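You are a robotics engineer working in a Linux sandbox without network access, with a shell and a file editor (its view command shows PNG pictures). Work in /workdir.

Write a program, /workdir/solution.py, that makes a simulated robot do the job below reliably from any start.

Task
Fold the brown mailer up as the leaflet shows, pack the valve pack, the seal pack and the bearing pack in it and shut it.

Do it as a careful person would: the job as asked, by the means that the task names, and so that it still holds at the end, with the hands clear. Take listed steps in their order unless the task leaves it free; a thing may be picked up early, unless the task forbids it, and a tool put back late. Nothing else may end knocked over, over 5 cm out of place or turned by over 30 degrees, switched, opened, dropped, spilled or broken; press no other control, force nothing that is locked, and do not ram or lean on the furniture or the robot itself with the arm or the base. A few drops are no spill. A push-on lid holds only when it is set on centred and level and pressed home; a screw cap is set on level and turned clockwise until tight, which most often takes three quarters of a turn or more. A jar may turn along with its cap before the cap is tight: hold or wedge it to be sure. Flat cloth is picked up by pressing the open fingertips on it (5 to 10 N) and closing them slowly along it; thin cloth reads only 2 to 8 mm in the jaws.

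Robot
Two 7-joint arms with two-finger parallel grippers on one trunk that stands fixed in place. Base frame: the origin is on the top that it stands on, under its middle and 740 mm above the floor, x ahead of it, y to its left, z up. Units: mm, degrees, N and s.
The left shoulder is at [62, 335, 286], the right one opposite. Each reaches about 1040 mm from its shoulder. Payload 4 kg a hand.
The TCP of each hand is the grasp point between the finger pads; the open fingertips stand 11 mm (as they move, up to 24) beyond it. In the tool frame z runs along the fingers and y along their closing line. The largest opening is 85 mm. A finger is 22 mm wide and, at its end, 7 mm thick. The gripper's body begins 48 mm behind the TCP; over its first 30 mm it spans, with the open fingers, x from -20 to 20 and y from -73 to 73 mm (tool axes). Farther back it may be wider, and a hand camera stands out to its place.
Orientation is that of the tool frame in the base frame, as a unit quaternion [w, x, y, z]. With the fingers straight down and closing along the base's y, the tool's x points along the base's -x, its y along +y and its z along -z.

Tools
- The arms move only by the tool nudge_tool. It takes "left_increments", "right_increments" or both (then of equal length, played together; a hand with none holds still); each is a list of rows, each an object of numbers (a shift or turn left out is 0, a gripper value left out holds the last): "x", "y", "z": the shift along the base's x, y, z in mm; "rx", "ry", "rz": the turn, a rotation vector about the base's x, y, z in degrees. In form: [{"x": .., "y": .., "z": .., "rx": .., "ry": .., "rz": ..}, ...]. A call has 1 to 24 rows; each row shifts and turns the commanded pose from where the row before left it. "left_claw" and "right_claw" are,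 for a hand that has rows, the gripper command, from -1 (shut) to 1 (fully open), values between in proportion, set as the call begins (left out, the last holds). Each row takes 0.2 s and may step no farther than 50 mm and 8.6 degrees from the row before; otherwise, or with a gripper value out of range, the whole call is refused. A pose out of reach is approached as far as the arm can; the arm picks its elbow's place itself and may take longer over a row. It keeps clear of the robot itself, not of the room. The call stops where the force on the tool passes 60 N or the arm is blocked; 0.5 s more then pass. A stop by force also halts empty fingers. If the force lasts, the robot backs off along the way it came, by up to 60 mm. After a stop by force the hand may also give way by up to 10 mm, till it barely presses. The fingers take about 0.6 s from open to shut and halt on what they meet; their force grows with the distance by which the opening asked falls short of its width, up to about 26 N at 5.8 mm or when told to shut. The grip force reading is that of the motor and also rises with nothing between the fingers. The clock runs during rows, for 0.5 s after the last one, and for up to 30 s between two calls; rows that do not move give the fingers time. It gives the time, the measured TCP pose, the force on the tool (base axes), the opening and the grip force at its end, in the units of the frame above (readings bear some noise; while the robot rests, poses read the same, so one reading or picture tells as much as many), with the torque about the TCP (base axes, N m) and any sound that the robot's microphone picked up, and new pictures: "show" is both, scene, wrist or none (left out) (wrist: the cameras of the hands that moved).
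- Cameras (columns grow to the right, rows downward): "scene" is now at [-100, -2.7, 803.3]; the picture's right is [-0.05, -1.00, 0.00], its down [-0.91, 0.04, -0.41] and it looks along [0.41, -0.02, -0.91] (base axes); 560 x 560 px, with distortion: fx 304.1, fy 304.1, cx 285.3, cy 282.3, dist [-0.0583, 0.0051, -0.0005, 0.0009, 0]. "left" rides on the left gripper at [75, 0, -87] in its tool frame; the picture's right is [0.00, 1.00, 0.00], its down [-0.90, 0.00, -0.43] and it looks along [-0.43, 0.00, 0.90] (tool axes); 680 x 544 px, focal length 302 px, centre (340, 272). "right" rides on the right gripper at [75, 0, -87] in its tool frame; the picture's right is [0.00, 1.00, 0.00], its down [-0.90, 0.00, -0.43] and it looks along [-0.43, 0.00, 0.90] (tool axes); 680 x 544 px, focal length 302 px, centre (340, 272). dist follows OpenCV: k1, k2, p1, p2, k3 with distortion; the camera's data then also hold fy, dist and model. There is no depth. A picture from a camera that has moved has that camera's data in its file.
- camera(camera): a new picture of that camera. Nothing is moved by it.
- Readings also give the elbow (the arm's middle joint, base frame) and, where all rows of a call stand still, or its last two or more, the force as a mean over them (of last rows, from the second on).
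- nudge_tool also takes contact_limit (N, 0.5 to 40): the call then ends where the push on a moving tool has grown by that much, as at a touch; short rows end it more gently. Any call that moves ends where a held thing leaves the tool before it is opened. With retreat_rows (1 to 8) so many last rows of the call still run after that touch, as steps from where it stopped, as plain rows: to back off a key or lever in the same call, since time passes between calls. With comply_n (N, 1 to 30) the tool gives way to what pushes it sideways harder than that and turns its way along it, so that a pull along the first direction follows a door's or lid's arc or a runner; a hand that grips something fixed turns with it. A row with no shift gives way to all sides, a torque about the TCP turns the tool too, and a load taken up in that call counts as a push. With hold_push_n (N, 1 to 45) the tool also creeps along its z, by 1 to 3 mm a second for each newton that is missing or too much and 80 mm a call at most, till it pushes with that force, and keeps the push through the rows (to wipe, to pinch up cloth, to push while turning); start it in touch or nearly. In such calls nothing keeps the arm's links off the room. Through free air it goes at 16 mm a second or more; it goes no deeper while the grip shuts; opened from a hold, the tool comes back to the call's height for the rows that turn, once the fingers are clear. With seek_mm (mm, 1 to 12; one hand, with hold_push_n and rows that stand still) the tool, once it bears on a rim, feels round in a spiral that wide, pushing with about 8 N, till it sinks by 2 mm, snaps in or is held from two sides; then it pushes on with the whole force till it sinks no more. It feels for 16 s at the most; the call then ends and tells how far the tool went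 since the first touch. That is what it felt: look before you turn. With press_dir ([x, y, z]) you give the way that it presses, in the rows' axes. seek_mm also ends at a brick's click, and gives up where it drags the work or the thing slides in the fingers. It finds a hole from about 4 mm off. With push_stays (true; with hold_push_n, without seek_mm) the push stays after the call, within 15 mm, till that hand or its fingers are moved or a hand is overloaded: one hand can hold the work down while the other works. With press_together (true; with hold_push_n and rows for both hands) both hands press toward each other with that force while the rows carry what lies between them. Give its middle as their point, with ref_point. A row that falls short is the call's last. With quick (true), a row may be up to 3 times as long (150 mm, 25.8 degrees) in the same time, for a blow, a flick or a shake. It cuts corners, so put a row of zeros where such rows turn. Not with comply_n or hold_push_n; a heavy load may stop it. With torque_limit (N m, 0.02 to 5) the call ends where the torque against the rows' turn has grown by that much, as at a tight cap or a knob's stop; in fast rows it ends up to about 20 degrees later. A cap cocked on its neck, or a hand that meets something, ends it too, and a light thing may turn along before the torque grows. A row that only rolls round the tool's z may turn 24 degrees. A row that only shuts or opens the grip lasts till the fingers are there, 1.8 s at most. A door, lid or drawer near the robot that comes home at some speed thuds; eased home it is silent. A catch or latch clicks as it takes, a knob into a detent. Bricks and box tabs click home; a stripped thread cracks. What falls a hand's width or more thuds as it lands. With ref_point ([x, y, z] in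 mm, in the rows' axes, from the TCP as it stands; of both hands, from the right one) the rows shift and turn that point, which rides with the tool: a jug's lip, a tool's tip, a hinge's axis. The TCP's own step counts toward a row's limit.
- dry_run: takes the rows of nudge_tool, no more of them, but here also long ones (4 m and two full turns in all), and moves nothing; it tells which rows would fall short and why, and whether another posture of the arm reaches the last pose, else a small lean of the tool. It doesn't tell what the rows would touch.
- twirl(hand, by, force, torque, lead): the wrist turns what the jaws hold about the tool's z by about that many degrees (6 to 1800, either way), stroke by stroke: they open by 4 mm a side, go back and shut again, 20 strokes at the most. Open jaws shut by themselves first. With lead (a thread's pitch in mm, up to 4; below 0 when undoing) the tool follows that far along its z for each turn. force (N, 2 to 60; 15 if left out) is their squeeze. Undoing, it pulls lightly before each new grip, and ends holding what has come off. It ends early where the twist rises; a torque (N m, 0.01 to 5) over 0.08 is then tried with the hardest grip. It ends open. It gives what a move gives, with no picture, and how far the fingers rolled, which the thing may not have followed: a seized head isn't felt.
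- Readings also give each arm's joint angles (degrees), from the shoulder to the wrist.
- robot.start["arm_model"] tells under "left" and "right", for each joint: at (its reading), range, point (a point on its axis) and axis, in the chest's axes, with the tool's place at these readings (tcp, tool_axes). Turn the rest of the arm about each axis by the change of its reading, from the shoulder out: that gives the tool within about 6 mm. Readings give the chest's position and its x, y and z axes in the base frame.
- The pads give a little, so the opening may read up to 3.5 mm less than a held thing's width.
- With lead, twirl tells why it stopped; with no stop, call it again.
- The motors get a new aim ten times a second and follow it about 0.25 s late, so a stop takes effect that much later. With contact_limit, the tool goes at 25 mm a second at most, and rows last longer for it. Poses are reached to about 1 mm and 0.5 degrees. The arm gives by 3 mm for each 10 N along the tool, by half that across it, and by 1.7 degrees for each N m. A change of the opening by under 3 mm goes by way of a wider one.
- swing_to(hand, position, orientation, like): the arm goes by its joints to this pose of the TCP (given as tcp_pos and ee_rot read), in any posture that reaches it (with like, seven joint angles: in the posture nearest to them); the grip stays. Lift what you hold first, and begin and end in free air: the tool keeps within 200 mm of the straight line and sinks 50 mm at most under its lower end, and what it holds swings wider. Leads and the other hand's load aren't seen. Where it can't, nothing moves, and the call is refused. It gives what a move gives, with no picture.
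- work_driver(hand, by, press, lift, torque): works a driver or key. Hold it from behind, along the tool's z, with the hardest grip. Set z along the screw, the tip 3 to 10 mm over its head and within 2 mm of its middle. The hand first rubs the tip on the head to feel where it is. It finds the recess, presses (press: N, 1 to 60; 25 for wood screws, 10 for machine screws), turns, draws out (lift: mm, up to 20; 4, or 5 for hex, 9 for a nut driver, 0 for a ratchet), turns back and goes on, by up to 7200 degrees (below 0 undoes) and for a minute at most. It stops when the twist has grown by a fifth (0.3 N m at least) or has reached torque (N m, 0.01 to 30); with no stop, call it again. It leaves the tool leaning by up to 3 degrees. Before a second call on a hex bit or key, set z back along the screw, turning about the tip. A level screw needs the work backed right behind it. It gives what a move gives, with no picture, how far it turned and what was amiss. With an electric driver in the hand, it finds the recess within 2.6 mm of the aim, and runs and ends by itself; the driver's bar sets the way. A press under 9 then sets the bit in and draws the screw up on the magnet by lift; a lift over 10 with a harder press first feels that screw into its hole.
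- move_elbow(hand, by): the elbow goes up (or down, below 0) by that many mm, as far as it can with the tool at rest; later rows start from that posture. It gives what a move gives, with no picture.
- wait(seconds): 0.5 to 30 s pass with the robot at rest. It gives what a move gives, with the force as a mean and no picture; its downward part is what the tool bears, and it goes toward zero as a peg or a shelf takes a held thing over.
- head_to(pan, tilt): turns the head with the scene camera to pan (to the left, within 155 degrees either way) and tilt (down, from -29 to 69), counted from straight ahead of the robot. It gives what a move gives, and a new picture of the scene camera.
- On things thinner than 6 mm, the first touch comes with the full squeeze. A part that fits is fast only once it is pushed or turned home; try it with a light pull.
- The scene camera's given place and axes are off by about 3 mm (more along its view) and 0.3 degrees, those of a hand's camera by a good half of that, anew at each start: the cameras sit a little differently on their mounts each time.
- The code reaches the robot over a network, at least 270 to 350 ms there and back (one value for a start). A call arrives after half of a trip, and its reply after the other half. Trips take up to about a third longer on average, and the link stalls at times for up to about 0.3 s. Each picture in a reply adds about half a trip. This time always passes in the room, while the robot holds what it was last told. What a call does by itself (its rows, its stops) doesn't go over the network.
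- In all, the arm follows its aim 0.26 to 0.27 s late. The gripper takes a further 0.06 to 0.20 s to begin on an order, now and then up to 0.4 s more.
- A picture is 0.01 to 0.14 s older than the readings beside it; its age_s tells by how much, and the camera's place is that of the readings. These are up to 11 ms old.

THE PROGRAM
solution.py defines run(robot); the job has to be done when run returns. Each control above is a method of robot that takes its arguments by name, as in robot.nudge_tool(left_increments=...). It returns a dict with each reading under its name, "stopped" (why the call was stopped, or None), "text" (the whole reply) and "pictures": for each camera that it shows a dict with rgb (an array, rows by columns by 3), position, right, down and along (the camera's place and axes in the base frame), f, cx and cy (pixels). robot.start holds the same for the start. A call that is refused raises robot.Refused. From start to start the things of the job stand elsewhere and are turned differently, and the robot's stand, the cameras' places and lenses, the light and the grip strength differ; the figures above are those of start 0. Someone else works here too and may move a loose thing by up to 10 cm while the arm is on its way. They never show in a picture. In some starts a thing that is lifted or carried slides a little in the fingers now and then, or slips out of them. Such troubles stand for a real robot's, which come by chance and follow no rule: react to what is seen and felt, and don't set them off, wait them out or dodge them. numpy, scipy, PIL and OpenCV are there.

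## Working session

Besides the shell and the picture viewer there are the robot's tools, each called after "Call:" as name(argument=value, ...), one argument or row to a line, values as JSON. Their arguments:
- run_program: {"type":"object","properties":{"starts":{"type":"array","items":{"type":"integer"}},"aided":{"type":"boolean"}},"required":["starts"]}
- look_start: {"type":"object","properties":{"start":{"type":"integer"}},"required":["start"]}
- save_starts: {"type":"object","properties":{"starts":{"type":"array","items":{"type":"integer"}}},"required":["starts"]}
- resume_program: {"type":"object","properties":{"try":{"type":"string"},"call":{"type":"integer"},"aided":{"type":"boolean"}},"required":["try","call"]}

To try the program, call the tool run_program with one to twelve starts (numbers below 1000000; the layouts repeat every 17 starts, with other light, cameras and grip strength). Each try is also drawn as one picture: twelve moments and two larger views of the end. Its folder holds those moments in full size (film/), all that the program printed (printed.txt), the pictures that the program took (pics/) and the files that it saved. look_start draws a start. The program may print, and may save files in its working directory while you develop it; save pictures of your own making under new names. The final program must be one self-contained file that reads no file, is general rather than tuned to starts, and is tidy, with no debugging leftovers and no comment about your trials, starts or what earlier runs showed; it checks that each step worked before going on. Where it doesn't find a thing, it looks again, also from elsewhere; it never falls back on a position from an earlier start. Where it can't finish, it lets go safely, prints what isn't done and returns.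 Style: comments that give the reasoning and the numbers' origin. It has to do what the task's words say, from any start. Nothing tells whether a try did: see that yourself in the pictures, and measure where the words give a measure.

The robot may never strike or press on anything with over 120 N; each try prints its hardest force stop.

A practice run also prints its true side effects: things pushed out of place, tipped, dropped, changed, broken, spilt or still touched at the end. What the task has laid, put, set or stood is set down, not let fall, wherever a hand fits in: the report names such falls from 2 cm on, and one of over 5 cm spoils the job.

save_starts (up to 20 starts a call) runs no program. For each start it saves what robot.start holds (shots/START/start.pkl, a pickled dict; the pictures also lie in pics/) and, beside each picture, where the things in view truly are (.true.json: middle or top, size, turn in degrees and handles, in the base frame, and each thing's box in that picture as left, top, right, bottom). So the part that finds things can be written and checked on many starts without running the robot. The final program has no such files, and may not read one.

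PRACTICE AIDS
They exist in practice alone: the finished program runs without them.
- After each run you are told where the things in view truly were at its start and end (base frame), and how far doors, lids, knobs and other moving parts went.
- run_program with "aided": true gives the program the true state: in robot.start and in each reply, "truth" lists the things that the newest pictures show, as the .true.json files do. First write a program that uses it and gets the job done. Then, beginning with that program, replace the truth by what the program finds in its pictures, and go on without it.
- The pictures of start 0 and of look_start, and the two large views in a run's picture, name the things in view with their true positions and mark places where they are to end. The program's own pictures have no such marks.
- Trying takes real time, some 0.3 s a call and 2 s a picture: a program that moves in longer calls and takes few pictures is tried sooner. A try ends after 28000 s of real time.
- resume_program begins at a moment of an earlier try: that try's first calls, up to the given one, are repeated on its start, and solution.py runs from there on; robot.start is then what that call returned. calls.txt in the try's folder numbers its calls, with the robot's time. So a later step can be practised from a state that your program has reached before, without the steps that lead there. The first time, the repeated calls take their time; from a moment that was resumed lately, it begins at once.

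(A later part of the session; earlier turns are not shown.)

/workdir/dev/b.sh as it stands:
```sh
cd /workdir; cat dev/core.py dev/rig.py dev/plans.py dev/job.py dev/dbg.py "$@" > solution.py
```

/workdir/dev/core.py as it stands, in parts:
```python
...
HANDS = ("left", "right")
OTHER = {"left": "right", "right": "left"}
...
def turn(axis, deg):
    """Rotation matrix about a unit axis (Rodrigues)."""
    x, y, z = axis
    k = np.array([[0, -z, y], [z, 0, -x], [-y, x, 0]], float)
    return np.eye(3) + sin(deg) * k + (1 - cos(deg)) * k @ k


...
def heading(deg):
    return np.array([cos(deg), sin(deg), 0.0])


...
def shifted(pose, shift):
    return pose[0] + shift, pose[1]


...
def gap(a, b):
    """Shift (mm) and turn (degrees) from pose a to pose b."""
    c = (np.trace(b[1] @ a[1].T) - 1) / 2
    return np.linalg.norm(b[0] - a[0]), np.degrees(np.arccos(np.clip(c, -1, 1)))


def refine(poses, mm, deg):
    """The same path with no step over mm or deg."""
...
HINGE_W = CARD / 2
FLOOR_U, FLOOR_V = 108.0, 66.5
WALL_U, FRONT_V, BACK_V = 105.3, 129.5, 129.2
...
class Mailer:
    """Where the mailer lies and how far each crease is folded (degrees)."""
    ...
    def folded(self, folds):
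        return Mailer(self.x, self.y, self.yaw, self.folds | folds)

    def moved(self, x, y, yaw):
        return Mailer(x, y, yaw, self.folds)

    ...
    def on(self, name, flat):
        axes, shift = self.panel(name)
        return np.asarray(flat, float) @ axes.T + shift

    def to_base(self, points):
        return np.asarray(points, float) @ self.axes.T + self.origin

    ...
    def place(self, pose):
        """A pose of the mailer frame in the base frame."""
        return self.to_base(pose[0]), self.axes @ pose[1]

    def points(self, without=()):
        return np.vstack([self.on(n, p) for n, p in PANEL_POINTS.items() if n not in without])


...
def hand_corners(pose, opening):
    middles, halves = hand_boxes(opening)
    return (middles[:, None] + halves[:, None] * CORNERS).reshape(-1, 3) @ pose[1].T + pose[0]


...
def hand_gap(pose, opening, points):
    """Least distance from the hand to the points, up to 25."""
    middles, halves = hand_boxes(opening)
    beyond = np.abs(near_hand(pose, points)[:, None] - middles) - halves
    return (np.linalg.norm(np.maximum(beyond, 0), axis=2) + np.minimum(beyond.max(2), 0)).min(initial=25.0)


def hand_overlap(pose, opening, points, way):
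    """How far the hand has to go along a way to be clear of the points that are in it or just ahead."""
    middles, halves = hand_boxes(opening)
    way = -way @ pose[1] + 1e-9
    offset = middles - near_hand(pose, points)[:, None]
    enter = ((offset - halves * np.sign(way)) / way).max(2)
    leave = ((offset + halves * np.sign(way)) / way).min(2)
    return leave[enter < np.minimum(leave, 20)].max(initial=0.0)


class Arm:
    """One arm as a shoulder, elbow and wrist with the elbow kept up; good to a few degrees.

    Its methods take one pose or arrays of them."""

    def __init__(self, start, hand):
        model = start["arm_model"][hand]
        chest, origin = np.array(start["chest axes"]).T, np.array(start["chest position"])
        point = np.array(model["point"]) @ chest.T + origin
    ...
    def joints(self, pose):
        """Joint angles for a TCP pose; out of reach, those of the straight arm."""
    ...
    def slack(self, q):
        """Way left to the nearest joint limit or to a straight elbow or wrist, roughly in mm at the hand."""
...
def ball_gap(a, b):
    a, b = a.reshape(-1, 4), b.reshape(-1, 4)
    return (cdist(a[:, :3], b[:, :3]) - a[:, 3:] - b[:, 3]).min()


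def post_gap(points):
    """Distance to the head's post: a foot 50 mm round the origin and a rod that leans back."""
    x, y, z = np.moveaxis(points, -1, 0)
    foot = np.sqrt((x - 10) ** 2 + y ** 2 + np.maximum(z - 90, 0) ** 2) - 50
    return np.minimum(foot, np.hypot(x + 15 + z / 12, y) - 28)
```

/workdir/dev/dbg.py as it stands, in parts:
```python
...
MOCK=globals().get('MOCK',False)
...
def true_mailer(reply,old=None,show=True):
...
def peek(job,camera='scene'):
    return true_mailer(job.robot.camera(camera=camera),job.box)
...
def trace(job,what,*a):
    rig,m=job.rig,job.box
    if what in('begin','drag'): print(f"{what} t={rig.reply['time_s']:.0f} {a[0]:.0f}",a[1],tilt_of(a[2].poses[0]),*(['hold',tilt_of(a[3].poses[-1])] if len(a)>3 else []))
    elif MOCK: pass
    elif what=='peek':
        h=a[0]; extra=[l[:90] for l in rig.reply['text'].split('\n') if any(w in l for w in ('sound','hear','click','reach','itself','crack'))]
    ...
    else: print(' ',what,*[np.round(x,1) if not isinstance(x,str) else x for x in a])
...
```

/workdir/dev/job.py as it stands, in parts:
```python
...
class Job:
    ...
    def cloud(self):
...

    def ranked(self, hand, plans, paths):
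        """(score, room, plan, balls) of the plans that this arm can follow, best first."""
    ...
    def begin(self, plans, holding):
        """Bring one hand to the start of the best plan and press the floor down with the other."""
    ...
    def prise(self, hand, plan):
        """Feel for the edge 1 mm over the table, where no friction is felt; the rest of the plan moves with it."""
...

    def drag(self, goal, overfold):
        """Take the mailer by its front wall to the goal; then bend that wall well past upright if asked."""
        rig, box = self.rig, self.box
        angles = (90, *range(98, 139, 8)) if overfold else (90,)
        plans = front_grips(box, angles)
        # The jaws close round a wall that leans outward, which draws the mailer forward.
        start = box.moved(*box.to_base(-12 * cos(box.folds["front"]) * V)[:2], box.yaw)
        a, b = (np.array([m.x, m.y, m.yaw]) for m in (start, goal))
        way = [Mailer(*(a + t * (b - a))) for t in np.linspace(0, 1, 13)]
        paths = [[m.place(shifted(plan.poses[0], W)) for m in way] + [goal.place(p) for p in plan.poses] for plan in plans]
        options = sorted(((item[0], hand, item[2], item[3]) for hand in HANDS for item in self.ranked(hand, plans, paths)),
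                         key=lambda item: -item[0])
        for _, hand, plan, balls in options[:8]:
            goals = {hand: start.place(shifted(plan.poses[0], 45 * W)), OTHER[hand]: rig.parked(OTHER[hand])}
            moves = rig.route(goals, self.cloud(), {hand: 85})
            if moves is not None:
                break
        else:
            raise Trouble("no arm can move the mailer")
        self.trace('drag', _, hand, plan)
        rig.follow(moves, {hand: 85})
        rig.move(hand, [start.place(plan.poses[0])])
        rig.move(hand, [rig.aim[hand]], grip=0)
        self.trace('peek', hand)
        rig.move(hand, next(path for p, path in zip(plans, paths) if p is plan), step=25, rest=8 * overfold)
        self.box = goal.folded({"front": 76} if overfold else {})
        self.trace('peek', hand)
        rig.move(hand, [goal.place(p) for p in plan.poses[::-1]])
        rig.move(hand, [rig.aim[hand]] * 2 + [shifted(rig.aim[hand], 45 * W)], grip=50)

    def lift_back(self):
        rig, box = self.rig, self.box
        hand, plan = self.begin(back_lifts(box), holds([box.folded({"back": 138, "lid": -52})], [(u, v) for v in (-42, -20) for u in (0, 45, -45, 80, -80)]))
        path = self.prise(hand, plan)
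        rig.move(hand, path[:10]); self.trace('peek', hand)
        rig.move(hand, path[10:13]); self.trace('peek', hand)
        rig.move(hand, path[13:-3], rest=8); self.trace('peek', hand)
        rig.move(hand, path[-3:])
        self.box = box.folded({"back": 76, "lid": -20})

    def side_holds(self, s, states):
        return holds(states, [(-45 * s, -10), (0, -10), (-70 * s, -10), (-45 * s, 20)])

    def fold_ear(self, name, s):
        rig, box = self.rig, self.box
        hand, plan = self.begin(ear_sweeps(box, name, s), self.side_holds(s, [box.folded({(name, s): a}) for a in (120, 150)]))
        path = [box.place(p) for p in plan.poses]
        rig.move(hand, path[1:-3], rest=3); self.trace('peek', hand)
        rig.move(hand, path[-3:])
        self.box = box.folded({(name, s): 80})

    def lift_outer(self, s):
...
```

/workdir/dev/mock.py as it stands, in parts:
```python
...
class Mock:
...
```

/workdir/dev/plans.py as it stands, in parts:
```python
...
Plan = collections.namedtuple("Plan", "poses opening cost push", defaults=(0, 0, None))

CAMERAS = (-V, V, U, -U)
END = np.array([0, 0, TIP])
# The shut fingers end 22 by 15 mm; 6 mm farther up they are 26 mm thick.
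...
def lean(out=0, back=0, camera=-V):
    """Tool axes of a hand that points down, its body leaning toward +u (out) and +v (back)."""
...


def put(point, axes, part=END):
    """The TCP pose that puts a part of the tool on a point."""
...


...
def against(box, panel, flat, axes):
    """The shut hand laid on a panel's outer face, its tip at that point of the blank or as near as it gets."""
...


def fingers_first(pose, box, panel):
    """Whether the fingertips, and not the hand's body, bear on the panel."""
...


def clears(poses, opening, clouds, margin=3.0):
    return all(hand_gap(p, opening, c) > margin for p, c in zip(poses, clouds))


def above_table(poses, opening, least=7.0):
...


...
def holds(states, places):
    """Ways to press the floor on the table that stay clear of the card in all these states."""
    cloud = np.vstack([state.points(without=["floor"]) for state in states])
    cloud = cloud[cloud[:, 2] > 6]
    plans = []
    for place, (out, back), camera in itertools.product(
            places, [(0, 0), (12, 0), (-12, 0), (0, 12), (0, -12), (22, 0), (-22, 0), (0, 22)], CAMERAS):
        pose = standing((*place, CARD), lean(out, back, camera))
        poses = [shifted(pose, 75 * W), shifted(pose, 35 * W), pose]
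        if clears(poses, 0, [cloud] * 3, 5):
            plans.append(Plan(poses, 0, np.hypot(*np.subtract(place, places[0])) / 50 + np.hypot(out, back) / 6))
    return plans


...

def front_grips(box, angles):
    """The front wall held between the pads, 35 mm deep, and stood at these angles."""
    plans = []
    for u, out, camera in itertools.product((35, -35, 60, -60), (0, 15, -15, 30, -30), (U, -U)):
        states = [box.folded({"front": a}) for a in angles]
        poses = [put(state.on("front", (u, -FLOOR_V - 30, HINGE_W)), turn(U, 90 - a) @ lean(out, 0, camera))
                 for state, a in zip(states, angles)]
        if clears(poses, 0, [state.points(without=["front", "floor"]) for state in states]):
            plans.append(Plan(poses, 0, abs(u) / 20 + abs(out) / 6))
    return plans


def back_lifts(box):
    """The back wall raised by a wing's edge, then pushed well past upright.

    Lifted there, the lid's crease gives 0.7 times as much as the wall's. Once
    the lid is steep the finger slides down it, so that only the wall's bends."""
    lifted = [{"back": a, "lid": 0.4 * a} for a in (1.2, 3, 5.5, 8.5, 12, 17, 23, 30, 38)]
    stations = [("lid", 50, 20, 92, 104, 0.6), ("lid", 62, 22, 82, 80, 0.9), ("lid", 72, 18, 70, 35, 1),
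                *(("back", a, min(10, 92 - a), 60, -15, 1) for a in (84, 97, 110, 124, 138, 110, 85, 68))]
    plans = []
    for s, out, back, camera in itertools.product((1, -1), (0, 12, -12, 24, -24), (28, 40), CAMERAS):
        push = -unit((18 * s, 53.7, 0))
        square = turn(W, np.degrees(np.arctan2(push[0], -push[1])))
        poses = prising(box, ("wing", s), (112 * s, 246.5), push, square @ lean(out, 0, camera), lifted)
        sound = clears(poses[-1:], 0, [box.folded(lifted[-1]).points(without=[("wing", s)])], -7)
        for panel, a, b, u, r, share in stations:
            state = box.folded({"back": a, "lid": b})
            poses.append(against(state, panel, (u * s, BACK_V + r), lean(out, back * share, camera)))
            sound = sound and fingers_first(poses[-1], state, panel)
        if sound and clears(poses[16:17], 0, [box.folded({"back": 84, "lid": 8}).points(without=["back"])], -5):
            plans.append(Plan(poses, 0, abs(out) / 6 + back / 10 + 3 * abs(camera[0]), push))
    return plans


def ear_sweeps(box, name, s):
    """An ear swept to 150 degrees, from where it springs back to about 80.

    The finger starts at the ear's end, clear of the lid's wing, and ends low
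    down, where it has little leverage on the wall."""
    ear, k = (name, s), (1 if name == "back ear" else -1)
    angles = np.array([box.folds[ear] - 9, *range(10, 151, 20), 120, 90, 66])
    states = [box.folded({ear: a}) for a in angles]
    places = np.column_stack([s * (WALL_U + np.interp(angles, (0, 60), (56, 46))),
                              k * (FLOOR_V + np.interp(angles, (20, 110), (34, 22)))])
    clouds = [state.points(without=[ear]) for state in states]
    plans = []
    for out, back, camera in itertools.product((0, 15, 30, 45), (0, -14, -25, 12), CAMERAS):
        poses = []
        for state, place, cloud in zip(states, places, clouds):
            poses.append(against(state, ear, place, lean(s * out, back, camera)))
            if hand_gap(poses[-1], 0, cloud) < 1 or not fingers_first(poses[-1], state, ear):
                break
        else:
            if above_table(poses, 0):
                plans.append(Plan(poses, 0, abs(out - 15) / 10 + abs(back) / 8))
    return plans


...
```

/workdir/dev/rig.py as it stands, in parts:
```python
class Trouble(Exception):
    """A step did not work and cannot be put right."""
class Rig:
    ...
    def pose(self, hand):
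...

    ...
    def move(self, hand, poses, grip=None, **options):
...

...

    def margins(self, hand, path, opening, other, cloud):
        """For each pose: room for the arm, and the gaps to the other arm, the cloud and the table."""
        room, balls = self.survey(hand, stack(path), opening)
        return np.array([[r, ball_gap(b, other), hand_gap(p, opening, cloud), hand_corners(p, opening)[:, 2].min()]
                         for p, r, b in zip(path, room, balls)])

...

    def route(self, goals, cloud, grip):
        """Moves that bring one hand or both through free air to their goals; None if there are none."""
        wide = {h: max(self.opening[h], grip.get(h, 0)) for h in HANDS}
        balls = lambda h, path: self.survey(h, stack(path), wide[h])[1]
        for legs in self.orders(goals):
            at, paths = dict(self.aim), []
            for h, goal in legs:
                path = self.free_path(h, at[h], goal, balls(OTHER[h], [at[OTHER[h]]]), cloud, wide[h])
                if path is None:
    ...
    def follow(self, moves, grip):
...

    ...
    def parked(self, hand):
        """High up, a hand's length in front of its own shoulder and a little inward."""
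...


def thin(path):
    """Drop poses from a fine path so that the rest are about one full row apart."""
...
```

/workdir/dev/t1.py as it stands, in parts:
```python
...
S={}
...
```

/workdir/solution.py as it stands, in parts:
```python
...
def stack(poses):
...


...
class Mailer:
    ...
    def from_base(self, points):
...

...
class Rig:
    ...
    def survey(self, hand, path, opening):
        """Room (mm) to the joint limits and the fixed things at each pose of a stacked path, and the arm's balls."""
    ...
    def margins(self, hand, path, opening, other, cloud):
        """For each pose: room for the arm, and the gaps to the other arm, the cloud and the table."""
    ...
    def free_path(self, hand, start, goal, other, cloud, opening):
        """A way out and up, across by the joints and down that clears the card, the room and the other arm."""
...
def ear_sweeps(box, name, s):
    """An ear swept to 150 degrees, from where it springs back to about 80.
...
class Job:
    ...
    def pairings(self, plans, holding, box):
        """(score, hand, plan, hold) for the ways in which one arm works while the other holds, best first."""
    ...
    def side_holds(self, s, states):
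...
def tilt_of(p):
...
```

```bash
cd /workdir
python3 - <<'EOF'
import re
p=open('dev/plans.py').read()
a=p.index('def front_grips'); b=p.index('def back_lifts')
p=p[:a]+'''def front_grips(box, angles):
    """The front wall held between the pads, 35 mm deep, as it leans now and then at these angles."""
    plans = []
    angles = (box.folds["front"], *angles)
    states = [box.folded({"front": a}) for a in angles]
    clouds = [state.points(without=["front", "floor"]) for state in states]
    for u, out, camera in itertools.product((35, -35, 60, -60), (0, 15, -15, 30, -30), (U, -U)):
        poses = [put(state.on("front", (u, -FLOOR_V - 30, HINGE_W)), turn(U, 90 - a) @ lean(out, 0, camera))
                 for state, a in zip(states, angles)]
        if clears(poses, 0, clouds) and above_table(poses[:1], GRIP_JAWS, 3):
            plans.append(Plan(poses, GRIP_JAWS, abs(u) / 20 + abs(out) / 6))
    return plans


'''+p[b:]
p=p.replace('CAMERAS = (-V, V, U, -U)','CAMERAS = (-V, V, U, -U)\nGRIP_JAWS = 30.0')
open('dev/plans.py','w').write(p)
p=open('dev/job.py').read()
a=p.index('    def drag'); b=p.index('    def lift_back')
p=p[:a]+'''    def drag(self, goal, overfold):
        """Take the mailer by its front wall to the goal; then bend that wall well past upright if asked."""
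        rig, box = self.rig, self.box
        plans = front_grips(box, (80, *range(90, 139, 8)) if overfold else (80,))
        a, b = (np.array([m.x, m.y, m.yaw]) for m in (box, goal))
        way = [Mailer(*(a + t * (b - a))) for t in np.linspace(0, 1, 13)]
        paths = [[box.place(plan.poses[0])] + [m.place(shifted(plan.poses[1], W)) for m in way]
                 + [goal.place(p) for p in plan.poses[1:]] for plan in plans]
        options = sorted(((item[0], hand, item[2], item[3]) for hand in HANDS for item in self.ranked(hand, plans, paths)),
                         key=lambda item: -item[0])
        for _, hand, plan, balls in options[:8]:
            first = box.place(plan.poses[0])
            goals = {hand: shifted(first, -50 * first[1][:, 2]), OTHER[hand]: rig.parked(OTHER[hand])}
            moves = rig.route(goals, self.cloud(), {hand: plan.opening})
            if moves is not None:
                break
        else:
            raise Trouble("no arm can move the mailer")
        self.trace('drag', _, hand, plan)
        rig.follow(moves, {hand: plan.opening})
        rig.move(hand, [first])
        rig.move(hand, [first], grip=0)
        self.trace('peek', hand)
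        path = next(path for p, path in zip(plans, paths) if p is plan)
        rig.move(hand, path[1:15], step=25); self.trace('peek', hand)
        if overfold:
            rig.move(hand, path[15:], rest=8); self.trace('peek', hand)
            rig.move(hand, path[:13:-1])
        self.box = goal.folded({"front": 76})
        self.trace('peek', hand)
        rig.move(hand, [rig.aim[hand]] * 2 + [shifted(rig.aim[hand], -45 * rig.aim[hand][1][:, 2])], grip=40)

'''+p[b:]
open('dev/job.py','w').write(p)
EOF
python3 dev/t1.py "[(385,0,90),(335,150,90),(335,-150,90),(350,-150,95),(350,150,85)]"
cat > dev/e2.py <<'EOF'
def run(robot):
    j=Job(robot); j.box=true_mailer(robot.start,Mailer(265,-62,105,{'front':49}))
    def see(): j.box=peek(j)
    j.rig.opening={'left':0,'right':0}
    j.drag(j.box.moved(388,0,90),True); see()
    if not MOCK and j.box.x<375: return
    j.lift_back(); see()
    if j.box.folds['back']<50: return
    for s in (1,-1):
        for n in ('front ear','back ear'): j.fold_ear(n,s); see()
EOF
sh dev/b.sh dev/e2.py; python3 dev/mock.py 12
```

```text
{'be1': (16, 94), 'r1': (8, 72), 'o1': (12, 72), 'be-1': (18, 94), 'r-1': (8, 72), 'o-1': (12, 72), 'back': (48, 19)}
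(385, 0, 90) be1:l23 r1:l26 o1:l24 be-1:r24 r-1:r18 o-1:r26 back:l18 1.21
(335, 150, 90) be1:l22 r1:l24 o1:l24 be-1:r22 r-1:r16 o-1:r25 back:-- 1.2
(335, -150, 90) be1:l21 r1:l20 o1:l24 be-1:r24 r-1:r15 o-1:r24 back:-- 1.12
(350, -150, 95) be1:l23 r1:l21 o1:l24 be-1:r24 r-1:r16 o-1:r24 back:-- 0.98
(350, 150, 85) be1:l23 r1:l26 o1:l24 be-1:r22 r-1:r16 o-1:r26 back:-- 1.1
drag t=0 26 left lean(-0,-41,-u)@[ 35. -86.  24.]
begin t=23 21 left lean(-11,4,+v)@[122. 255.   3.] hold lean(-0,-0,-v)@[  0. -42.   3.]Traceback (most recent call last):
  File "/workdir/dev/mock.py", line 59, in <module>
    m=Mock(int(n),ns); t=time.time(); ns['run'](m); print('start',n,'sim',round(m.t),'calls',m.calls,'pics',m.pics,'cpu',round(time.time()-t,1))
                                      ~~~~~~~~~^^^
  File "solution.py", line 939, in run
    for n in ('front ear','back ear'): j.fold_ear(n,s); see()
                                       ~~~~~~~~~~^^^^^
  File "solution.py", line 871, in fold_ear
    hand, plan = self.begin(ear_sweeps(box, name, s), self.side_holds(s, [box.folded({(name, s): a}) for a in (120, 150)]))
                 ~~~~~~~~~~^^^^^^^^^^^^^^^^^^^^^^^^^^^^^^^^^^^^^^^^^^^^^^^^^^^^^^^^^^^^^^^^^^^^^^^^^^^^^^^^^^^^^^^^^^^^^^^^
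  File "solution.py", line 792, in begin
    raise Trouble("the arms find no way to work together")
Trouble: the arms find no way to work together
```

```bash
cd /workdir && cat > /tmp/d.py <<'EOF'
import sys; sys.path.insert(0,'dev')
from mock import *
ns={'MOCK':True}; exec(compile(open('solution.py').read(),'solution.py','exec'),ns); globals().update({k:v for k,v in ns.items() if k!='__builtins__'})
m=Mock(12,ns); j=Job(m); j.box=Mailer(265,-62,105,{'front':49}); j.rig.opening={'left':0,'right':0}
j.drag(j.box.moved(388,0,90),True); j.lift_back()
box=j.box; P=ear_sweeps(box,'front ear',1); H=j.side_holds(1,[box.folded({('front ear',1):a}) for a in (120,150)])
print(len(P),len(H))
f=j.pairings(P,H,box); print([(round(x[0]),x[1],tilt_of(x[2].poses[0]),tilt_of(x[3].poses[-1])) for x in f[:8]])
rig=j.rig
for h in HANDS: print(h,tilt_of((box.from_base(rig.aim[h][0]),box.axes.T@rig.aim[h][1])), rig.margins(h,[rig.aim[h]],0,rig.survey(OTHER[h],stack([rig.aim[OTHER[h]]]),0)[1],j.cloud()))
for h in HANDS:
    print(h,rig.free_path(h,rig.aim[h],rig.parked(h),rig.survey(OTHER[h],stack([rig.aim[OTHER[h]]]),0)[1],j.cloud(),0) is not None)
EOF
python3 /tmp/d.py
```

```text
drag t=0 26 left lean(-0,-41,-u)@[ 35. -86.  24.]
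begin t=23 21 left lean(-11,4,+v)@[122. 255.   3.] hold lean(-0,-0,-v)@[  0. -42.   3.]
60 92
[(27, 'left', 'lean(15,-0,+u)@[ 158. -101.   28.]', 'lean(-0,-0,-v)@[-45. -10.   3.]'), (27, 'left', 'lean(15,-0,-v)@[158. -99.  28.]', 'lean(-0,-0,-v)@[-70. -10.   3.]'), (26, 'left', 'lean(15,-14,-v)@[158. -97.  29.]', 'lean(-0,-0,-v)@[-45. -10.   3.]'), (25, 'left', 'lean(30,-0,+u)@[ 158. -101.   28.]', 'lean(-0,-0,-v)@[-45. -10.   3.]'), (25, 'left', 'lean(30,-0,-u)@[ 158. -101.   28.]', 'lean(-0,-0,-v)@[-45. -10.   3.]'), (25, 'left', 'lean(30,-0,-v)@[158. -99.  28.]', 'lean(-0,-0,-v)@[-45. -10.   3.]'), (25, 'left', 'lean(15,-14,+u)@[158. -99.  28.]', 'lean(-0,-0,-v)@[-45. -10.   3.]'), (25, 'left', 'lean(15,-0,-u)@[ 158. -101.   28.]', 'lean(-12,-0,-v)@[-45. -10.   5.]')]
left lean(-16,39,+v)@[60. 95. 41.] [[48.5 91.7 -7.3 32.9]]
right lean(-0,-0,-v)@[  0. -42.   4.] [[92.4 91.7  2.5  4. ]]
left False
right True
```

Call:
resume_program(
  try="017_start12",
  call=11,
  aided=true,
)

```text
start 12: the program ran to its end; ended at 80 s after 26 calls; force stops 0; side effects: spares mailer is still touched; spares mailer back is still touched; picture: runs/019_start12/film.png
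truly, at the start (base frame, mm): brown mailer middle [265.0, -62.0, 2.0], turned 105.0 degrees; valve pack middle [279.0, -392.0, 10.0], turned 102.0 degrees; brown mailer inside top [262.0, -63.0, 3.0], turned 105.0 degrees; seal pack middle [171.0, -310.0, 9.0], turned 112.0 degrees; bearing pack middle [71.0, 183.0, 9.0], turned 96.0 degrees; brown mailer left inner wall middle [320.0, -264.0, 2.0], turned to 0.0 degrees (shut 90.0, open 0.0); brown mailer front wall middle [360.0, -36.0, 2.0], turned to 0.0 degrees (shut 90.0, open 0.0); brown mailer left front ear middle [394.0, -167.0, 2.0], turned to -0.0 degrees (shut 90.0, open 0.0); brown mailer left wall top middle [311.0, -231.0, 2.0], turned to 0.0 degrees (shut 90.0, open 0.0); brown mailer left outer wall middle [302.0, -197.0, 2.0], turned to 0.0 degrees (shut 90.0, open 0.0); brown mailer right front ear middle [324.0, 93.0, 2.0], turned to -0.0 degrees (shut 90.0, open 0.0); brown mailer left back ear middle [207.0, -217.0, 2.0], turned to 0.0 degrees (shut 90.0, open 0.0)
truly, at the end (base frame, mm): brown mailer middle [418.0, 5.0, 8.0], turned 88.0 degrees; valve pack middle [279.0, -392.0, 10.0], turned 102.0 degrees; brown mailer inside top [418.0, 5.0, 12.0], turned 88.0 degrees; seal pack middle [171.0, -310.0, 9.0], turned 112.0 degrees; bearing pack middle [71.0, 183.0, 9.0], turned 96.0 degrees; brown mailer front wall middle [475.0, -3.0, -48.0], turned to 75.0 degrees (shut 90.0, open 0.0); brown mailer back wall middle [376.0, 15.0, 96.0], turned to -8.3 degrees (shut 90.0, open 0.0); brown mailer left back ear middle [371.0, -119.0, 108.0], turned to 0.3 degrees (shut 90.0, open 0.0); brown mailer left outer wall middle [413.0, -134.0, 22.0], turned to 0.3 degrees (shut 90.0, open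 0.0); brown mailer left front ear middle [468.0, -137.0, -36.0], turned to -1.0 degrees (shut 90.0, open 0.0); brown mailer left lid wing middle [322.0, -94.0, 191.0], turned to 1.1 degrees (shut 90.0, open 0.0); brown mailer right outer wall middle [424.0, 144.0, -5.0], turned to 0.6 degrees (shut 90.0, open 0.0); brown mailer right front ear middle [480.0, 131.0, -62.0], turned to -1.0 degrees (shut 90.0, open 0.0); brown mailer lid middle [327.0, 25.0, 178.0], turned to 0.7 degrees (shut 90.0, open 0.0); brown mailer left wall top middle [411.0, -169.0, 25.0], turned to -0.0 degrees (shut 90.0, open 0.0); brown mailer right back ear middle [382.0, 149.0, 81.0], turned to 0.0 degrees (shut 90.0, open 0.0)
truly, parts that move: brown mailer left inner wall turns from 90 (shut) to 0 (open) degrees: 0 at the start, 0 to 0 on the way, -0 at the end; brown mailer front wall turns from 90 (shut) to 0 (open) degrees: 0 at the start, 0 to 137.6 on the way, 75 at the end; brown mailer left front ear turns from 90 (shut) to 0 (open) degrees: -0 at the start, -4.1 to -0 on the way, -1 at the end; brown mailer left wall top turns from 90 (shut) to 0 (open) degrees: 0 at the start, 0 to 0 on the way, -0 at the end; brown mailer left outer wall turns from 90 (shut) to 0 (open) degrees: 0 at the start, 0 to 0.3 on the way, 0.3 at the end; brown mailer right front ear turns from 90 (shut) to 0 (open) degrees: -0 at the start, -4.1 to -0 on the way, -1 at the end; brown mailer left back ear turns from 90 (shut) to 0 (open) degrees: 0 at the start, 0 to 0.3 on the way, 0.3 at the end; brown mailer back wall turns from 90 (shut) to 0 (open) degrees: -0 at the start, -25.6 to 0.1 on the way, -8.3 at the end
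   T X=265 Y=-62 front=48 yaw=105
drag t=24 27 left lean(-0,-42,-u)@[-35. -86.  24.]
  [-35. -86.  24.] F [-0.2 -0.4 -0.9] w 2.6   T 
  [ -24. -194.   31.] F [-0.5  1.5  3.6] w 2.6   T X=387 Y=-1 front=80 yaw=90
  [ -16. -168.   22.] F [ 0.3 -1.2  4.4] w 3.4   T Y=0 fe+=-4 fe-=-4 front=138 yaw=91
  [-35. -71.  32.] F [ 0.4 -1.   3.2] w 2.8   T fe+=-1 fe-=-1 front=80 yaw=90
   T front=76
begin t=51 21 left lean(-0,-0,+v)@[-115.  257.    1.] hold lean(-12,-0,-v)@[  0. -42.   5.]
  edge 0.6
  bite [-1.9  4.6  0.6]
  [-114.  193.  126.] F [-0.9  1.5  2.2] w 0.0   T X=418 Y=5 back=-8 front=75 tilt=67 w-=1 yaw=88
  [-70.  95.  96.] F [-0.   0.1  0. ] w 0.0   T tuck=-1
  [-59.  31.  35.] F [ 0.2  0.3 -0.7] w 0.0   T 
   T
```

```bash
cd /workdir
cat > dev/t3.py <<'EOF'
import time,pickle,sys
for f in ('core','rig','plans','job'): exec(open(f'dev/{f}.py').read())
class R: start=pickle.load(open('shots/12/start.pkl','rb'))
j=Job(R); b0=Mailer(0,0,0); b1=b0.folded({'front':76})
P=back_lifts(b1); H=holds([b1.folded({"back": 138, "lid": -52})], [(u, v) for v in (-42, -20) for u in (0, 45, -45, 80, -80)])
print(len(P),len(H),sorted({tuple((h.poses[-1][0]+h.poses[-1][1]@END).round()[:2]) for h in H}))
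pts=np.vstack([b1.folded({'back':a,'lid':.4*a}).points() for a in (6,10,20)]); pts=pts[pts[:,2]>22]
for yaw in (90,97,104,111):
  for x in (320,335,350):
    row=[]
    for y in (-150,-125,-100,-75,-50,-25):
        b=Mailer(x,y,yaw); q=b.to_base(pts)
        g=min(post_gap(q).min(),np.hypot(q[:,0]-62,q[:,1]+335).min()-48)
        if g<5: row.append('   .   '); continue
        f=j.pairings(P,H,b); row.append(f'{g:2.0f}:{f[0][1][0]}{f[0][0]:3.0f}' if f else f'{g:2.0f}: -- ')
    print(yaw,x,*row)
EOF
python3 dev/t3.py
```

```text
48 35 [(np.float64(-80.0), np.float64(-42.0)), (np.float64(-80.0), np.float64(-20.0)), (np.float64(-45.0), np.float64(-42.0)), (np.float64(-45.0), np.float64(-20.0)), (np.float64(0.0), np.float64(-42.0)), (np.float64(0.0), np.float64(-20.0)), (np.float64(45.0), np.float64(-42.0)), (np.float64(45.0), np.float64(-20.0)), (np.float64(80.0), np.float64(-42.0)), (np.float64(80.0), np.float64(-20.0))]
90 320    .       .       .       .       .       .   
90 335  5: --     .       .       .       .       .   
90 350 18: --     .       .       .       .       .   
97 320    .     8: --     .       .       .       .   
97 335 10: --  21: --     .       .       .       .   
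97 350  9: --  28: --     .       .       .       .   
104 320    .       .       .       .       .       .   
104 335    .       .    14: --   9: --     .       .   
104 350    .       .    27: --  15: --     .       .   
111 320    .       .       .       .       .       .   
111 335    .       .       .     7: --     .       .   
111 350    .       .     5: --  22: --  20:l -7    .   
```

```bash
cd /workdir && cat > dev/t4.py <<'EOF'
import time,pickle,sys
MOCK=True
for f in ('core','rig','plans','job','dbg'): exec(open(f'dev/{f}.py').read())
class R: start=pickle.load(open('shots/12/start.pkl','rb'))
j=Job(R); rig=j.rig; b0=Mailer(0,0,0); b1=b0.folded({'front':76})
P=back_lifts(b1); b=Mailer(335,-125,97)
for h in HANDS:
    rows=[]
    for p in P:
        path=stack([b.place(q) for q in p.poses]); room,balls=rig.survey(h,path,0); arm=rig.arms[h]
        q=arm.joints(path); sl=arm.slack(q); pg=(post_gap(balls[:,6:,:3])-balls[:,6:,3]).min(1)
        o=rig.arms[OTHER[h]].shoulder; d=balls[:,20:,:3]-o; d[...,2]=np.maximum(d[...,2],0); og=(np.linalg.norm(d,axis=-1)-balls[:,20:,3]-50).min(1)
        rows.append((min(room.min(),og.min()),f'{h} {tilt_of(p.poses[0])} {tilt_of(p.poses[-4])} slack {sl.min():.0f}@{sl.argmin()} post {pg.min():.0f}@{pg.argmin()} room {room.min():.0f}@{room.argmin()} other {og.min():.0f}@{og.argmin()}'))
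    for r in sorted(rows,reverse=True)[:6]: print(r[1])
print(sorted({(tilt_of(p.poses[-4]).split('@')[0],np.sign(p.poses[0][0][0])) for p in P}))
EOF
python3 dev/t4.py
```

```text
left lean(23,7,+u)@[-124.  250.    5.] lean(30,36,+u)@[-60.  35.  38.] slack 24@2 post 13@23 room 13@23 other -7@1
left lean(-11,4,-v)@[122. 255.   3.] lean(-16,39,-v)@[60. 33. 36.] slack 63@23 post -14@1 room -14@1 other 65@23
left lean(-23,7,-u)@[124. 250.   5.] lean(-30,36,-u)@[60. 35. 38.] slack 97@14 post -14@1 room -14@1 other -1@23
left lean(11,4,-v)@[-122.  255.    3.] lean(16,39,-v)@[-60.  33.  36.] slack 39@20 post 10@23 room 10@23 other -18@1
left lean(-11,4,+v)@[122. 255.   3.] lean(-16,39,+v)@[60. 33. 36.] slack 99@1 post -20@2 room -20@2 other 65@23
left lean(-11,4,+v)@[122. 255.   3.] lean(-14,27,+v)@[60. 35. 38.] slack 99@1 post -20@2 room -20@2 other 77@23
right lean(-0,-0,+v)@[115. 257.   1.] lean(-0,40,+v)@[60. 32. 35.] slack -12@23 post -32@2 room -32@2 other 250@12
right lean(-0,-0,+v)@[115. 257.   1.] lean(-0,28,+v)@[60. 34. 37.] slack -3@23 post -32@2 room -32@2 other 250@12
right lean(11,-4,-v)@[109. 259.   3.] lean(16,39,-v)@[60. 33. 36.] slack 23@23 post -36@1 room -36@1 other 218@1
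right lean(-0,-0,+u)@[114. 254.   1.] lean(-0,40,+u)@[60. 32. 35.] slack -12@23 post -39@1 room -39@1 other 215@1
right lean(-0,-0,+u)@[114. 254.   1.] lean(-0,28,+u)@[60. 33. 36.] slack -4@23 post -39@1 room -39@1 other 215@1
right lean(23,-7,-v)@[109. 259.   4.] lean(30,36,-v)@[60. 34. 37.] slack 50@23 post -40@1 room -40@1 other 152@1
[('lean(-0,28,+u)', np.float64(-1.0)), ('lean(-0,28,+u)', np.float64(1.0)), ('lean(-0,28,+v)', np.float64(-1.0)), ('lean(-0,28,+v)', np.float64(1.0)), ('lean(-0,28,-u)', np.float64(-1.0)), ('lean(-0,28,-u)', np.float64(1.0)), ('lean(-0,40,+u)', np.float64(-1.0)), ('lean(-0,40,+u)', np.float64(1.0)), ('lean(-0,40,+v)', np.float64(-1.0)), ('lean(-0,40,+v)', np.float64(1.0)), ('lean(-0,40,-u)', np.float64(-1.0)), ('lean(-0,40,-u)', np.float64(1.0)), ('lean(-0,40,-v)', np.float64(-1.0)), ('lean(-0,40,-v)', np.float64(1.0)), ('lean(-14,27,+v)', np.float64(-1.0)), ('lean(-14,27,+v)', np.float64(1.0)), ('lean(-16,39,+u)', np.float64(-1.0)), ('lean(-16,39,+u)', np.float64(1.0)), ('lean(-16,39,+v)', np.float64(-1.0)), ('lean(-16,39,+v)', np.float64(1.0)), ('lean(-16,39,-u)', np.float64(-1.0)), ('lean(-16,39,-u)', np.float64(1.0)), ('lean(-16,39,-v)', np.float64(-1.0)), ('lean(-16,39,-v)', np.float64(1.0)), ('lean(-27,25,+v)', np.float64(-1.0)), ('lean(-30,36,+u)', np.float64(-1.0)), ('lean(-30,36,+u)', np.float64(1.0)), ('lean(-30,36,+v)', np.float64(-1.0)), ('lean(-30,36,-u)', np.float64(-1.0)), ('lean(-30,36,-u)', np.float64(1.0)), ('lean(-30,36,-v)', np.float64(-1.0)), ('lean(14,27,+v)', np.float64(-1.0)), ('lean(14,27,+v)', np.float64(1.0)), ('lean(16,39,+u)', np.float64(-1.0)), ('lean(16,39,+u)', np.float64(1.0)), ('lean(16,39,+v)', np.float64(-1.0)), ('lean(16,39,+v)', np.float64(1.0)), ('lean(16,39,-u)', np.float64(-1.0)), ('lean(16,39,-u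)', np.float64(1.0)), ('lean(16,39,-v)', np.float64(-1.0)), ('lean(16,39,-v)', np.float64(1.0)), ('lean(27,25,+v)', np.float64(1.0)), ('lean(30,36,+u)', np.float64(-1.0)), ('lean(30,36,+u)', np.float64(1.0)), ('lean(30,36,+v)', np.float64(1.0)), ('lean(30,36,-u)', np.float64(-1.0)), ('lean(30,36,-u)', np.float64(1.0)), ('lean(30,36,-v)', np.float64(1.0))]
```

```bash
cd /workdir && python3 - <<'EOF'
p=open('dev/plans.py').read()
p=p.replace("(22, 0), (-22, 0), (0, 22)], CAMERAS)","(22, 0), (-22, 0), (0, 22), (0, -22)], CAMERAS)")
p=p.replace('''*(("back", a, min(10, 92 - a), 60, -15, 1) for a in (84, 97, 110, 124, 138, 110, 85, 68))]''','''*(("back", a, 6, 60, -15, 1) for a in (84, 94, 104, 80, 60))]''')
a=p.index('def ear_sweeps')
p=p[:a]+'''def back_pushes(box):
    """The back wall pushed to 138 degrees, from where it springs back to about 76."""
    angles = (box.folds["back"] - 6, *range(70, 139, 17), 110, 85, 66)
    states = [box.folded({"back": a, "lid": min(box.folds["lid"], 0) if k < 6 else -25}) for k, a in enumerate(angles)]
    ends = [state.points() for state in (box, box.folded({"back": 76, "lid": -25}))]
    plans = []
    for s, out, back, camera in itertools.product((1, -1), (0, 15, 30, 45), (15, 28, 40, 52), CAMERAS):
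        axes = lean(s * out, back, camera)
        poses = [against(state, "back", (s * 80, BACK_V - 16), axes) for state in states]
        for k, cloud in zip((0, -1), ends):
            poses[k] = shifted(poses[k], (hand_overlap(poses[k], 0, cloud, V) + 3) * V)
        if above_table(poses, 0) and all(fingers_first(p, state, "back") for p, state in zip(poses[2:6], states[2:6])) \\
                and all(gap(poses[k], poses[k + 1])[0] < 60 for k in (0, -2)):
            plans.append(Plan(poses, 0, abs(out - 30) / 10 + abs(back - 30) / 10))
    return plans


'''+p[a:]
open('dev/plans.py','w').write(p)
p=open('dev/job.py').read()
a=p.index('    def lift_back'); b=p.index('    def side_holds')
p=p[:a]+'''    def lift_back(self):
        rig, box = self.rig, self.box
        hand, plan = self.begin(back_lifts(box), holds([box.folded({"back": 104, "lid": -10})], [(u, v) for v in (30,) for u in (0, 45, -45, 80, -80)]))
        path = self.prise(hand, plan)
        rig.move(hand, path[:10]); self.trace('peek', hand)
        rig.move(hand, path[10:13]); self.trace('peek', hand)
        rig.move(hand, path[13:-2]); self.trace('peek', hand)
        rig.move(hand, path[-2:]); self.trace('peek', hand)
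        rig.move(hand, [shifted(path[-1], 70 * box.axes @ (V + np.sign(plan.poses[0][0][0]) * U))])
        self.box = box.folded({"back": 54})

    def push_back(self):
        rig, box = self.rig, self.box
        hand, plan = self.begin(back_pushes(box), holds([box.folded({"back": 138, "lid": -52})], [(u, v) for v in (-42, -25) for u in (45, -45, 80, -80)]))
        path = [box.place(p) for p in plan.poses]
        rig.move(hand, path[1:4]); self.trace('peek', hand)
        rig.move(hand, path[4:-3], rest=8); self.trace('peek', hand)
        rig.move(hand, path[-3:])
        self.box = box.folded({"back": 76, "lid": -25})

'''+p[b:]
open('dev/job.py','w').write(p)
EOF
cat > dev/e2.py <<'EOF'
def run(robot):
    j=Job(robot); j.box=true_mailer(robot.start,Mailer(387,0,90,{'front':76}))
    def see(): j.box=peek(j)
    if MOCK: j.box=Mailer(265,-62,105,{'front':49}); j.rig.opening={'left':0,'right':0}; j.drag(j.box.moved(388,0,90),True)
    j.rig.opening={'left':40,'right':0}
    j.lift_back(); see()
    if j.box.folds['back']<40: return
    j.drag(j.box.moved(335,0,90),False); see()
    j.push_back(); see()
    for s in (1,-1):
        for n in ('front ear','back ear'): j.fold_ear(n,s); see()
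EOF
sh dev/b.sh dev/e2.py; python3 dev/mock.py 12; cat runs/019_start12/calls.txt | tr '\n' ';'
```

```text
drag t=0 26 left lean(-0,-41,-u)@[ 35. -86.  24.]
1 8.8 s nudge_tool;2 11.0 s nudge_tool;3 12.1 s nudge_tool;4 14.0 s nudge_tool;5 14.9 s nudge_tool;6 17.1 s nudge_tool;7 18.8 s nudge_tool;8 21.9 s nudge_tool;9 22.1 s camera;10 23.6 s nudge_tool;11 23.9 s camera;12 29.5 s nudge_tool;13 30.8 s nudge_tool;14 32.3 s nudge_tool;15 32.6 s camera;16 37.1 s nudge_tool;17 37.5 s camera;18 44.5 s nudge_tool;19 44.9 s camera;20 48.0 s nudge_tool;21 48.4 s camera;22 50.6 s nudge_tool;23 51.0 s camera;24 58.5 s nudge_tool;25 59.6 s nudge_tool;26 61.5 s nudge_tool;27 62.7 s nudge_tool;28 65.0 s nudge_tool;29 66.7 s nudge_tool;30 70.0 s nudge_tool;31 70.3 s camera;32 73.0 s nudge_tool;33 73.4 s camera;34 77.3 s nudge_tool;35 77.7 s camera;36 79.4 s nudge_tool;37 79.7 s camera;Traceback (most recent call last):
  File "/workdir/dev/mock.py", line 59, in <module>
    m=Mock(int(n),ns); t=time.time(); ns['run'](m); print('start',n,'sim',round(m.t),'calls',m.calls,'pics',m.pics,'cpu',round(time.time()-t,1))
                                      ~~~~~~~~~^^^
  File "solution.py", line 962, in run
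    j.lift_back(); see()
    ~~~~~~~~~~~^^
  File "solution.py", line 875, in lift_back
    hand, plan = self.begin(back_lifts(box), holds([box.folded({"back": 104, "lid": -10})], [(u, v) for v in (30,) for u in (0, 45, -45, 80, -80)]))
                 ~~~~~~~~~~^^^^^^^^^^^^^^^^^^^^^^^^^^^^^^^^^^^^^^^^^^^^^^^^^^^^^^^^^^^^^^^^^^^^^^^^^^^^^^^^^^^^^^^^^^^^^^^^^^^^^^^^^^^^^^^^^^^^^^^^^
  File "solution.py", line 809, in begin
    raise Trouble("the arms find no way to work together")
Trouble: the arms find no way to work together
```

```bash
cd /workdir && cat >> dev/dbg.py <<'EOF'
_begin=Job.begin
def begin_why(job,plans,holding,*a,**k):
    try: return _begin(job,plans,holding,*a,**k)
    except Trouble as e:
        box=job.box; f=job.pairings(plans,holding,box)
        print('WHY',e,'plans',len(plans),'holds',len(holding),'ranked',{h:(len(job.ranked(h,plans,[[box.place(p) for p in q.poses] for q in plans])),len(job.ranked(h,holding,[[box.place(q.poses[-1])] for q in holding]))) for h in HANDS},'pairs',len(f))
        rig=job.rig
        for h in HANDS:
            o=rig.survey(OTHER[h],stack([rig.aim[OTHER[h]]]),0)[1]
            print(h,tilt_of((box.from_base(rig.aim[h][0]),box.axes.T@rig.aim[h][1])),rig.margins(h,[rig.aim[h]],rig.opening[h],o,job.cloud()),'can leave',rig.free_path(h,rig.aim[h],rig.parked(h),o,job.cloud(),rig.opening[h]) is not None)
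        for x in f[:3]: print(round(x[0]),x[1],tilt_of(x[2].poses[0]),tilt_of(x[3].poses[-1]))
        raise
Job.begin=begin_why
EOF
sh dev/b.sh dev/e2.py; python3 dev/mock.py 12 2>&1 | grep -v '^ '
```

```text
drag t=0 26 left lean(-0,-41,-u)@[ 35. -86.  24.]
WHY the arms find no way to work together plans 48 holds 0 ranked {'left': (21, 0), 'right': (21, 0)} pairs 0
left lean(-0,-10,-u)@[ 35. -80.  75.] [[112.1 234.1  20.8  72.2]] can leave True
right lean(-0,-0,-v)@[-270.   68.  306.] [[116.9 234.1  25.  306.1]] can leave True
Traceback (most recent call last):
Trouble: the arms find no way to work together
```

```bash
cd /workdir && sed -i 's/for a in (84, 94, 104, 80, 60))\]/for a in (84, 92, 99, 80, 60))]/' dev/plans.py && sed -i 's/box.folded({"back": 104, "lid": -10})/box.folded({"back": 99, "lid": -14})/' dev/job.py && sh dev/b.sh dev/e2.py; python3 dev/mock.py 12 2>&1 | grep -v '^ '
```

```text
drag t=0 26 left lean(-0,-41,-u)@[ 35. -86.  24.]
begin t=23 18 left lean(-11,4,+v)@[122. 255.   3.] hold lean(-0,-22,-v)@[45. 30.  7.]
Traceback (most recent call last):
Trouble: no arm can move the mailer
```

```bash
cd /workdir && python3 - <<'EOF'
p=open('dev/rig.py').read()
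a=p.index('    def margins'); b=p.index('    def route')
p=p[:a]+'''    def margins(self, hand, pose, opening, other, cloud):
        """Room for the arm, and its gaps to the other arm, the cloud and the table."""
        room, balls = self.survey(hand, pose, opening)
        return np.array([room, ball_gap(balls, other), hand_gap(pose, opening, cloud), hand_corners(pose, opening)[:, 2].min()])

    def keeps(self, hand, path, opening, other, cloud, least):
        """Whether no pose of the path has less than these margins."""
        room, balls = self.survey(hand, stack(path), opening)
        least = np.broadcast_to(least, (len(path), 4))
        return (room >= least[:, 0]).all() and all(
            hand_gap(pose, opening, cloud) >= low[2] and hand_corners(pose, opening)[:, 2].min() >= low[3]
            and ball_gap(arm, other) >= low[1] for pose, arm, low in zip(path, balls, least))

    def free_path(self, hand, start, goal, other, cloud, opening):
        """A way out and up, across by the joints and down that clears the card, the room and the other arm."""
        arm, wanted = self.arms[hand], (10, 15, 15, 35)
        # The two ends are given; near them nothing may come much closer than there.
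        least = [np.minimum(wanted, self.margins(hand, end, opening, other, cloud) - 2.5) for end in (start, goal)]

        def way_out(pose, height, least):
            back = -pose[1][:, 2]
            sideways = [far * heading(a) + up * far * back for far in (60, 120, 180) for up in (0, 0.6) for a in range(0, 360, 45)]
            for shift in (0, 60 * back, 140 * back, *sideways):
                out = shifted(pose, shift)
                path = refine([pose, out, shifted(out, max(0, height - out[0][2]) * W)], 15, 8)
                if self.keeps(hand, path, opening, other, cloud, least):
                    return path

        for height in (0, 120, 200, 290, 360):
            ends = [way_out(end, height, low) for end, low in zip((start, goal), least)]
            if None in ends:
                continue
            a, b = (arm.joints(end[-1]) for end in ends)
            across = refine([arm.pose(a + t * (b - a)) for t in np.linspace(0, 1, 9 + int(np.abs(b - a).max() / 6))], 20, 8)
            near = [np.array([[gap(p, end)[0] < 45] for p in across]) for end in (start, goal)]
            allowed = np.minimum(*(np.where(n, low, wanted) for n, low in zip(near, least)))
            allowed[:, 0] = min(least[0][0], least[1][0])
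            if self.keeps(hand, across, opening, other, cloud, allowed):
                return thin(ends[0] + across + ends[1][::-1])

'''+p[b:]
open('dev/rig.py','w').write(p)
p=open('dev/dbg.py').read()
p=p.replace("rig.margins(h,[rig.aim[h]],","rig.margins(h,rig.aim[h],")
a=p.index('_begin=Job.begin')
p=p[:a]+'''def stuck(job):
    rig,box=job.rig,job.box
    for h in HANDS:
        o=rig.survey(OTHER[h],stack([rig.aim[OTHER[h]]]),0)[1]
        print('WHY',h,tilt_of((box.from_base(rig.aim[h][0]),box.axes.T@rig.aim[h][1])),rig.margins(h,rig.aim[h],rig.opening[h],o,job.cloud()),'can leave',rig.free_path(h,rig.aim[h],rig.parked(h),o,job.cloud(),rig.opening[h]) is not None)
_begin=Job.begin
def begin_why(job,plans,holding,*a,**k):
    try: return _begin(job,plans,holding,*a,**k)
    except Trouble as e:
        box=job.box; f=job.pairings(plans,holding,box)
        print('WHY',e,'plans',len(plans),'holds',len(holding),'ranked',{h:(len(job.ranked(h,plans,[[box.place(p) for p in q.poses] for q in plans])),len(job.ranked(h,holding,[[box.place(q.poses[-1])] for q in holding]))) for h in HANDS},'pairs',len(f))
        stuck(job)
        for x in f[:3]: print('WHY',round(x[0]),x[1],tilt_of(x[2].poses[0]),tilt_of(x[3].poses[-1]))
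        raise
Job.begin=begin_why
_drag=Job.drag
def drag_why(job,*a,**k):
    try: return _drag(job,*a,**k)
    except Trouble: stuck(job); raise
Job.drag=drag_why
'''
open('dev/dbg.py','w').write(p)
EOF
sh dev/b.sh dev/e2.py; python3 dev/mock.py 12 2>&1 | grep -v '^ '
```

```text
drag t=0 26 left lean(-0,-41,-u)@[ 35. -86.  24.]
begin t=23 18 left lean(-11,4,+v)@[122. 255.   3.] hold lean(-0,-22,-v)@[45. 30.  7.]
WHY left lean(-14,27,+v)@[130. 171.  36.] [ 26.4 126.2  -9.9  29.8] can leave False
WHY right lean(-0,-22,-v)@[45. 30.  8.] [110.7 126.2   3.7   4. ] can leave True
Traceback (most recent call last):
Trouble: no arm can move the mailer
```

```bash
cd /workdir && python3 - <<'EOF'
p=open('dev/plans.py').read()
p=p.replace('''        if sound and clears(poses[16:17], 0,''','''        poses.append(shifted(poses[-1], 25 * V))
        poses.append(shifted(poses[-1], (hand_overlap(poses[-1], 0, resting, s * U) + 18) * s * U))
        if sound and clears(poses[16:17], 0,''')
p=p.replace('''    plans = []
    for s, out, back, camera in itertools.product((1, -1), (0, 12, -12, 24, -24), (28, 40), CAMERAS):''','''    resting = np.vstack([box.folded({"back": a}).points() for a in (45, 60)])
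    plans = []
    for s, out, back, camera in itertools.product((1, -1), (0, 12, -12, 24, -24), (28, 40), CAMERAS):''')
open('dev/plans.py','w').write(p)
p=open('dev/core.py').read()
a=p.index('def hand_overlap'); b=p.index('class Arm')
print(p[a:b])
p=open('dev/job.py').read()
p=p.replace('''        rig.move(hand, path[13:-2]); self.trace('peek', hand)
        rig.move(hand, path[-2:]); self.trace('peek', hand)
        rig.move(hand, [shifted(path[-1], 70 * box.axes @ (V + np.sign(plan.poses[0][0][0]) * U))])
''','''        rig.move(hand, path[13:-4]); self.trace('peek', hand)
        rig.move(hand, path[-4:], step=25); self.trace('peek', hand)
''')
open('dev/job.py','w').write(p)
p=open('dev/plans.py').read()
p=p.replace('''def clears(poses''','''def backed_off(pose, cloud, way, margin, opening=0):
    """The pose shifted along a way till it is clear of the cloud."""
    while hand_gap(pose, opening, cloud) < margin:
        pose = shifted(pose, 8 * way)
    return pose


def clears(poses''')
p=p.replace('''poses.append(shifted(poses[-1], (hand_overlap(poses[-1], 0, resting, s * U) + 18) * s * U))''','''poses.append(backed_off(poses[-1], resting, s * U, 12))''')
p=p.replace('''poses[k] = shifted(poses[k], (hand_overlap(poses[k], 0, cloud, V) + 3) * V)''','''poses[k] = backed_off(poses[k], cloud, V, 4)''')
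open('dev/plans.py','w').write(p)
EOF
sh dev/b.sh dev/e2.py; python3 dev/mock.py 12 2>&1 | grep -v '^ '
```

```text
def hand_overlap(pose, opening, points, way):
    """How far the hand has to go along a way to be clear of the points that are in it or just ahead."""
    middles, halves = hand_boxes(opening)
    way = -way @ pose[1] + 1e-9
    offset = middles - near_hand(pose, points)[:, None]
    enter = ((offset - halves * np.sign(way)) / way).max(2)
    leave = ((offset + halves * np.sign(way)) / way).min(2)
    return leave[enter < np.minimum(leave, 20)].max(initial=0.0)



drag t=0 26 left lean(-0,-41,-u)@[ 35. -86.  24.]
WHY the arms find no way to work together plans 48 holds 5 ranked {'left': (16, 5), 'right': (16, 5)} pairs 0
WHY left lean(-0,-10,-u)@[ 35. -80.  75.] [112.1 234.1  20.8  72.2] can leave True
WHY right lean(-0,-0,-v)@[-270.   68.  306.] [116.9 234.1  25.  306.1] can leave True
Traceback (most recent call last):
Trouble: the arms find no way to work together
```

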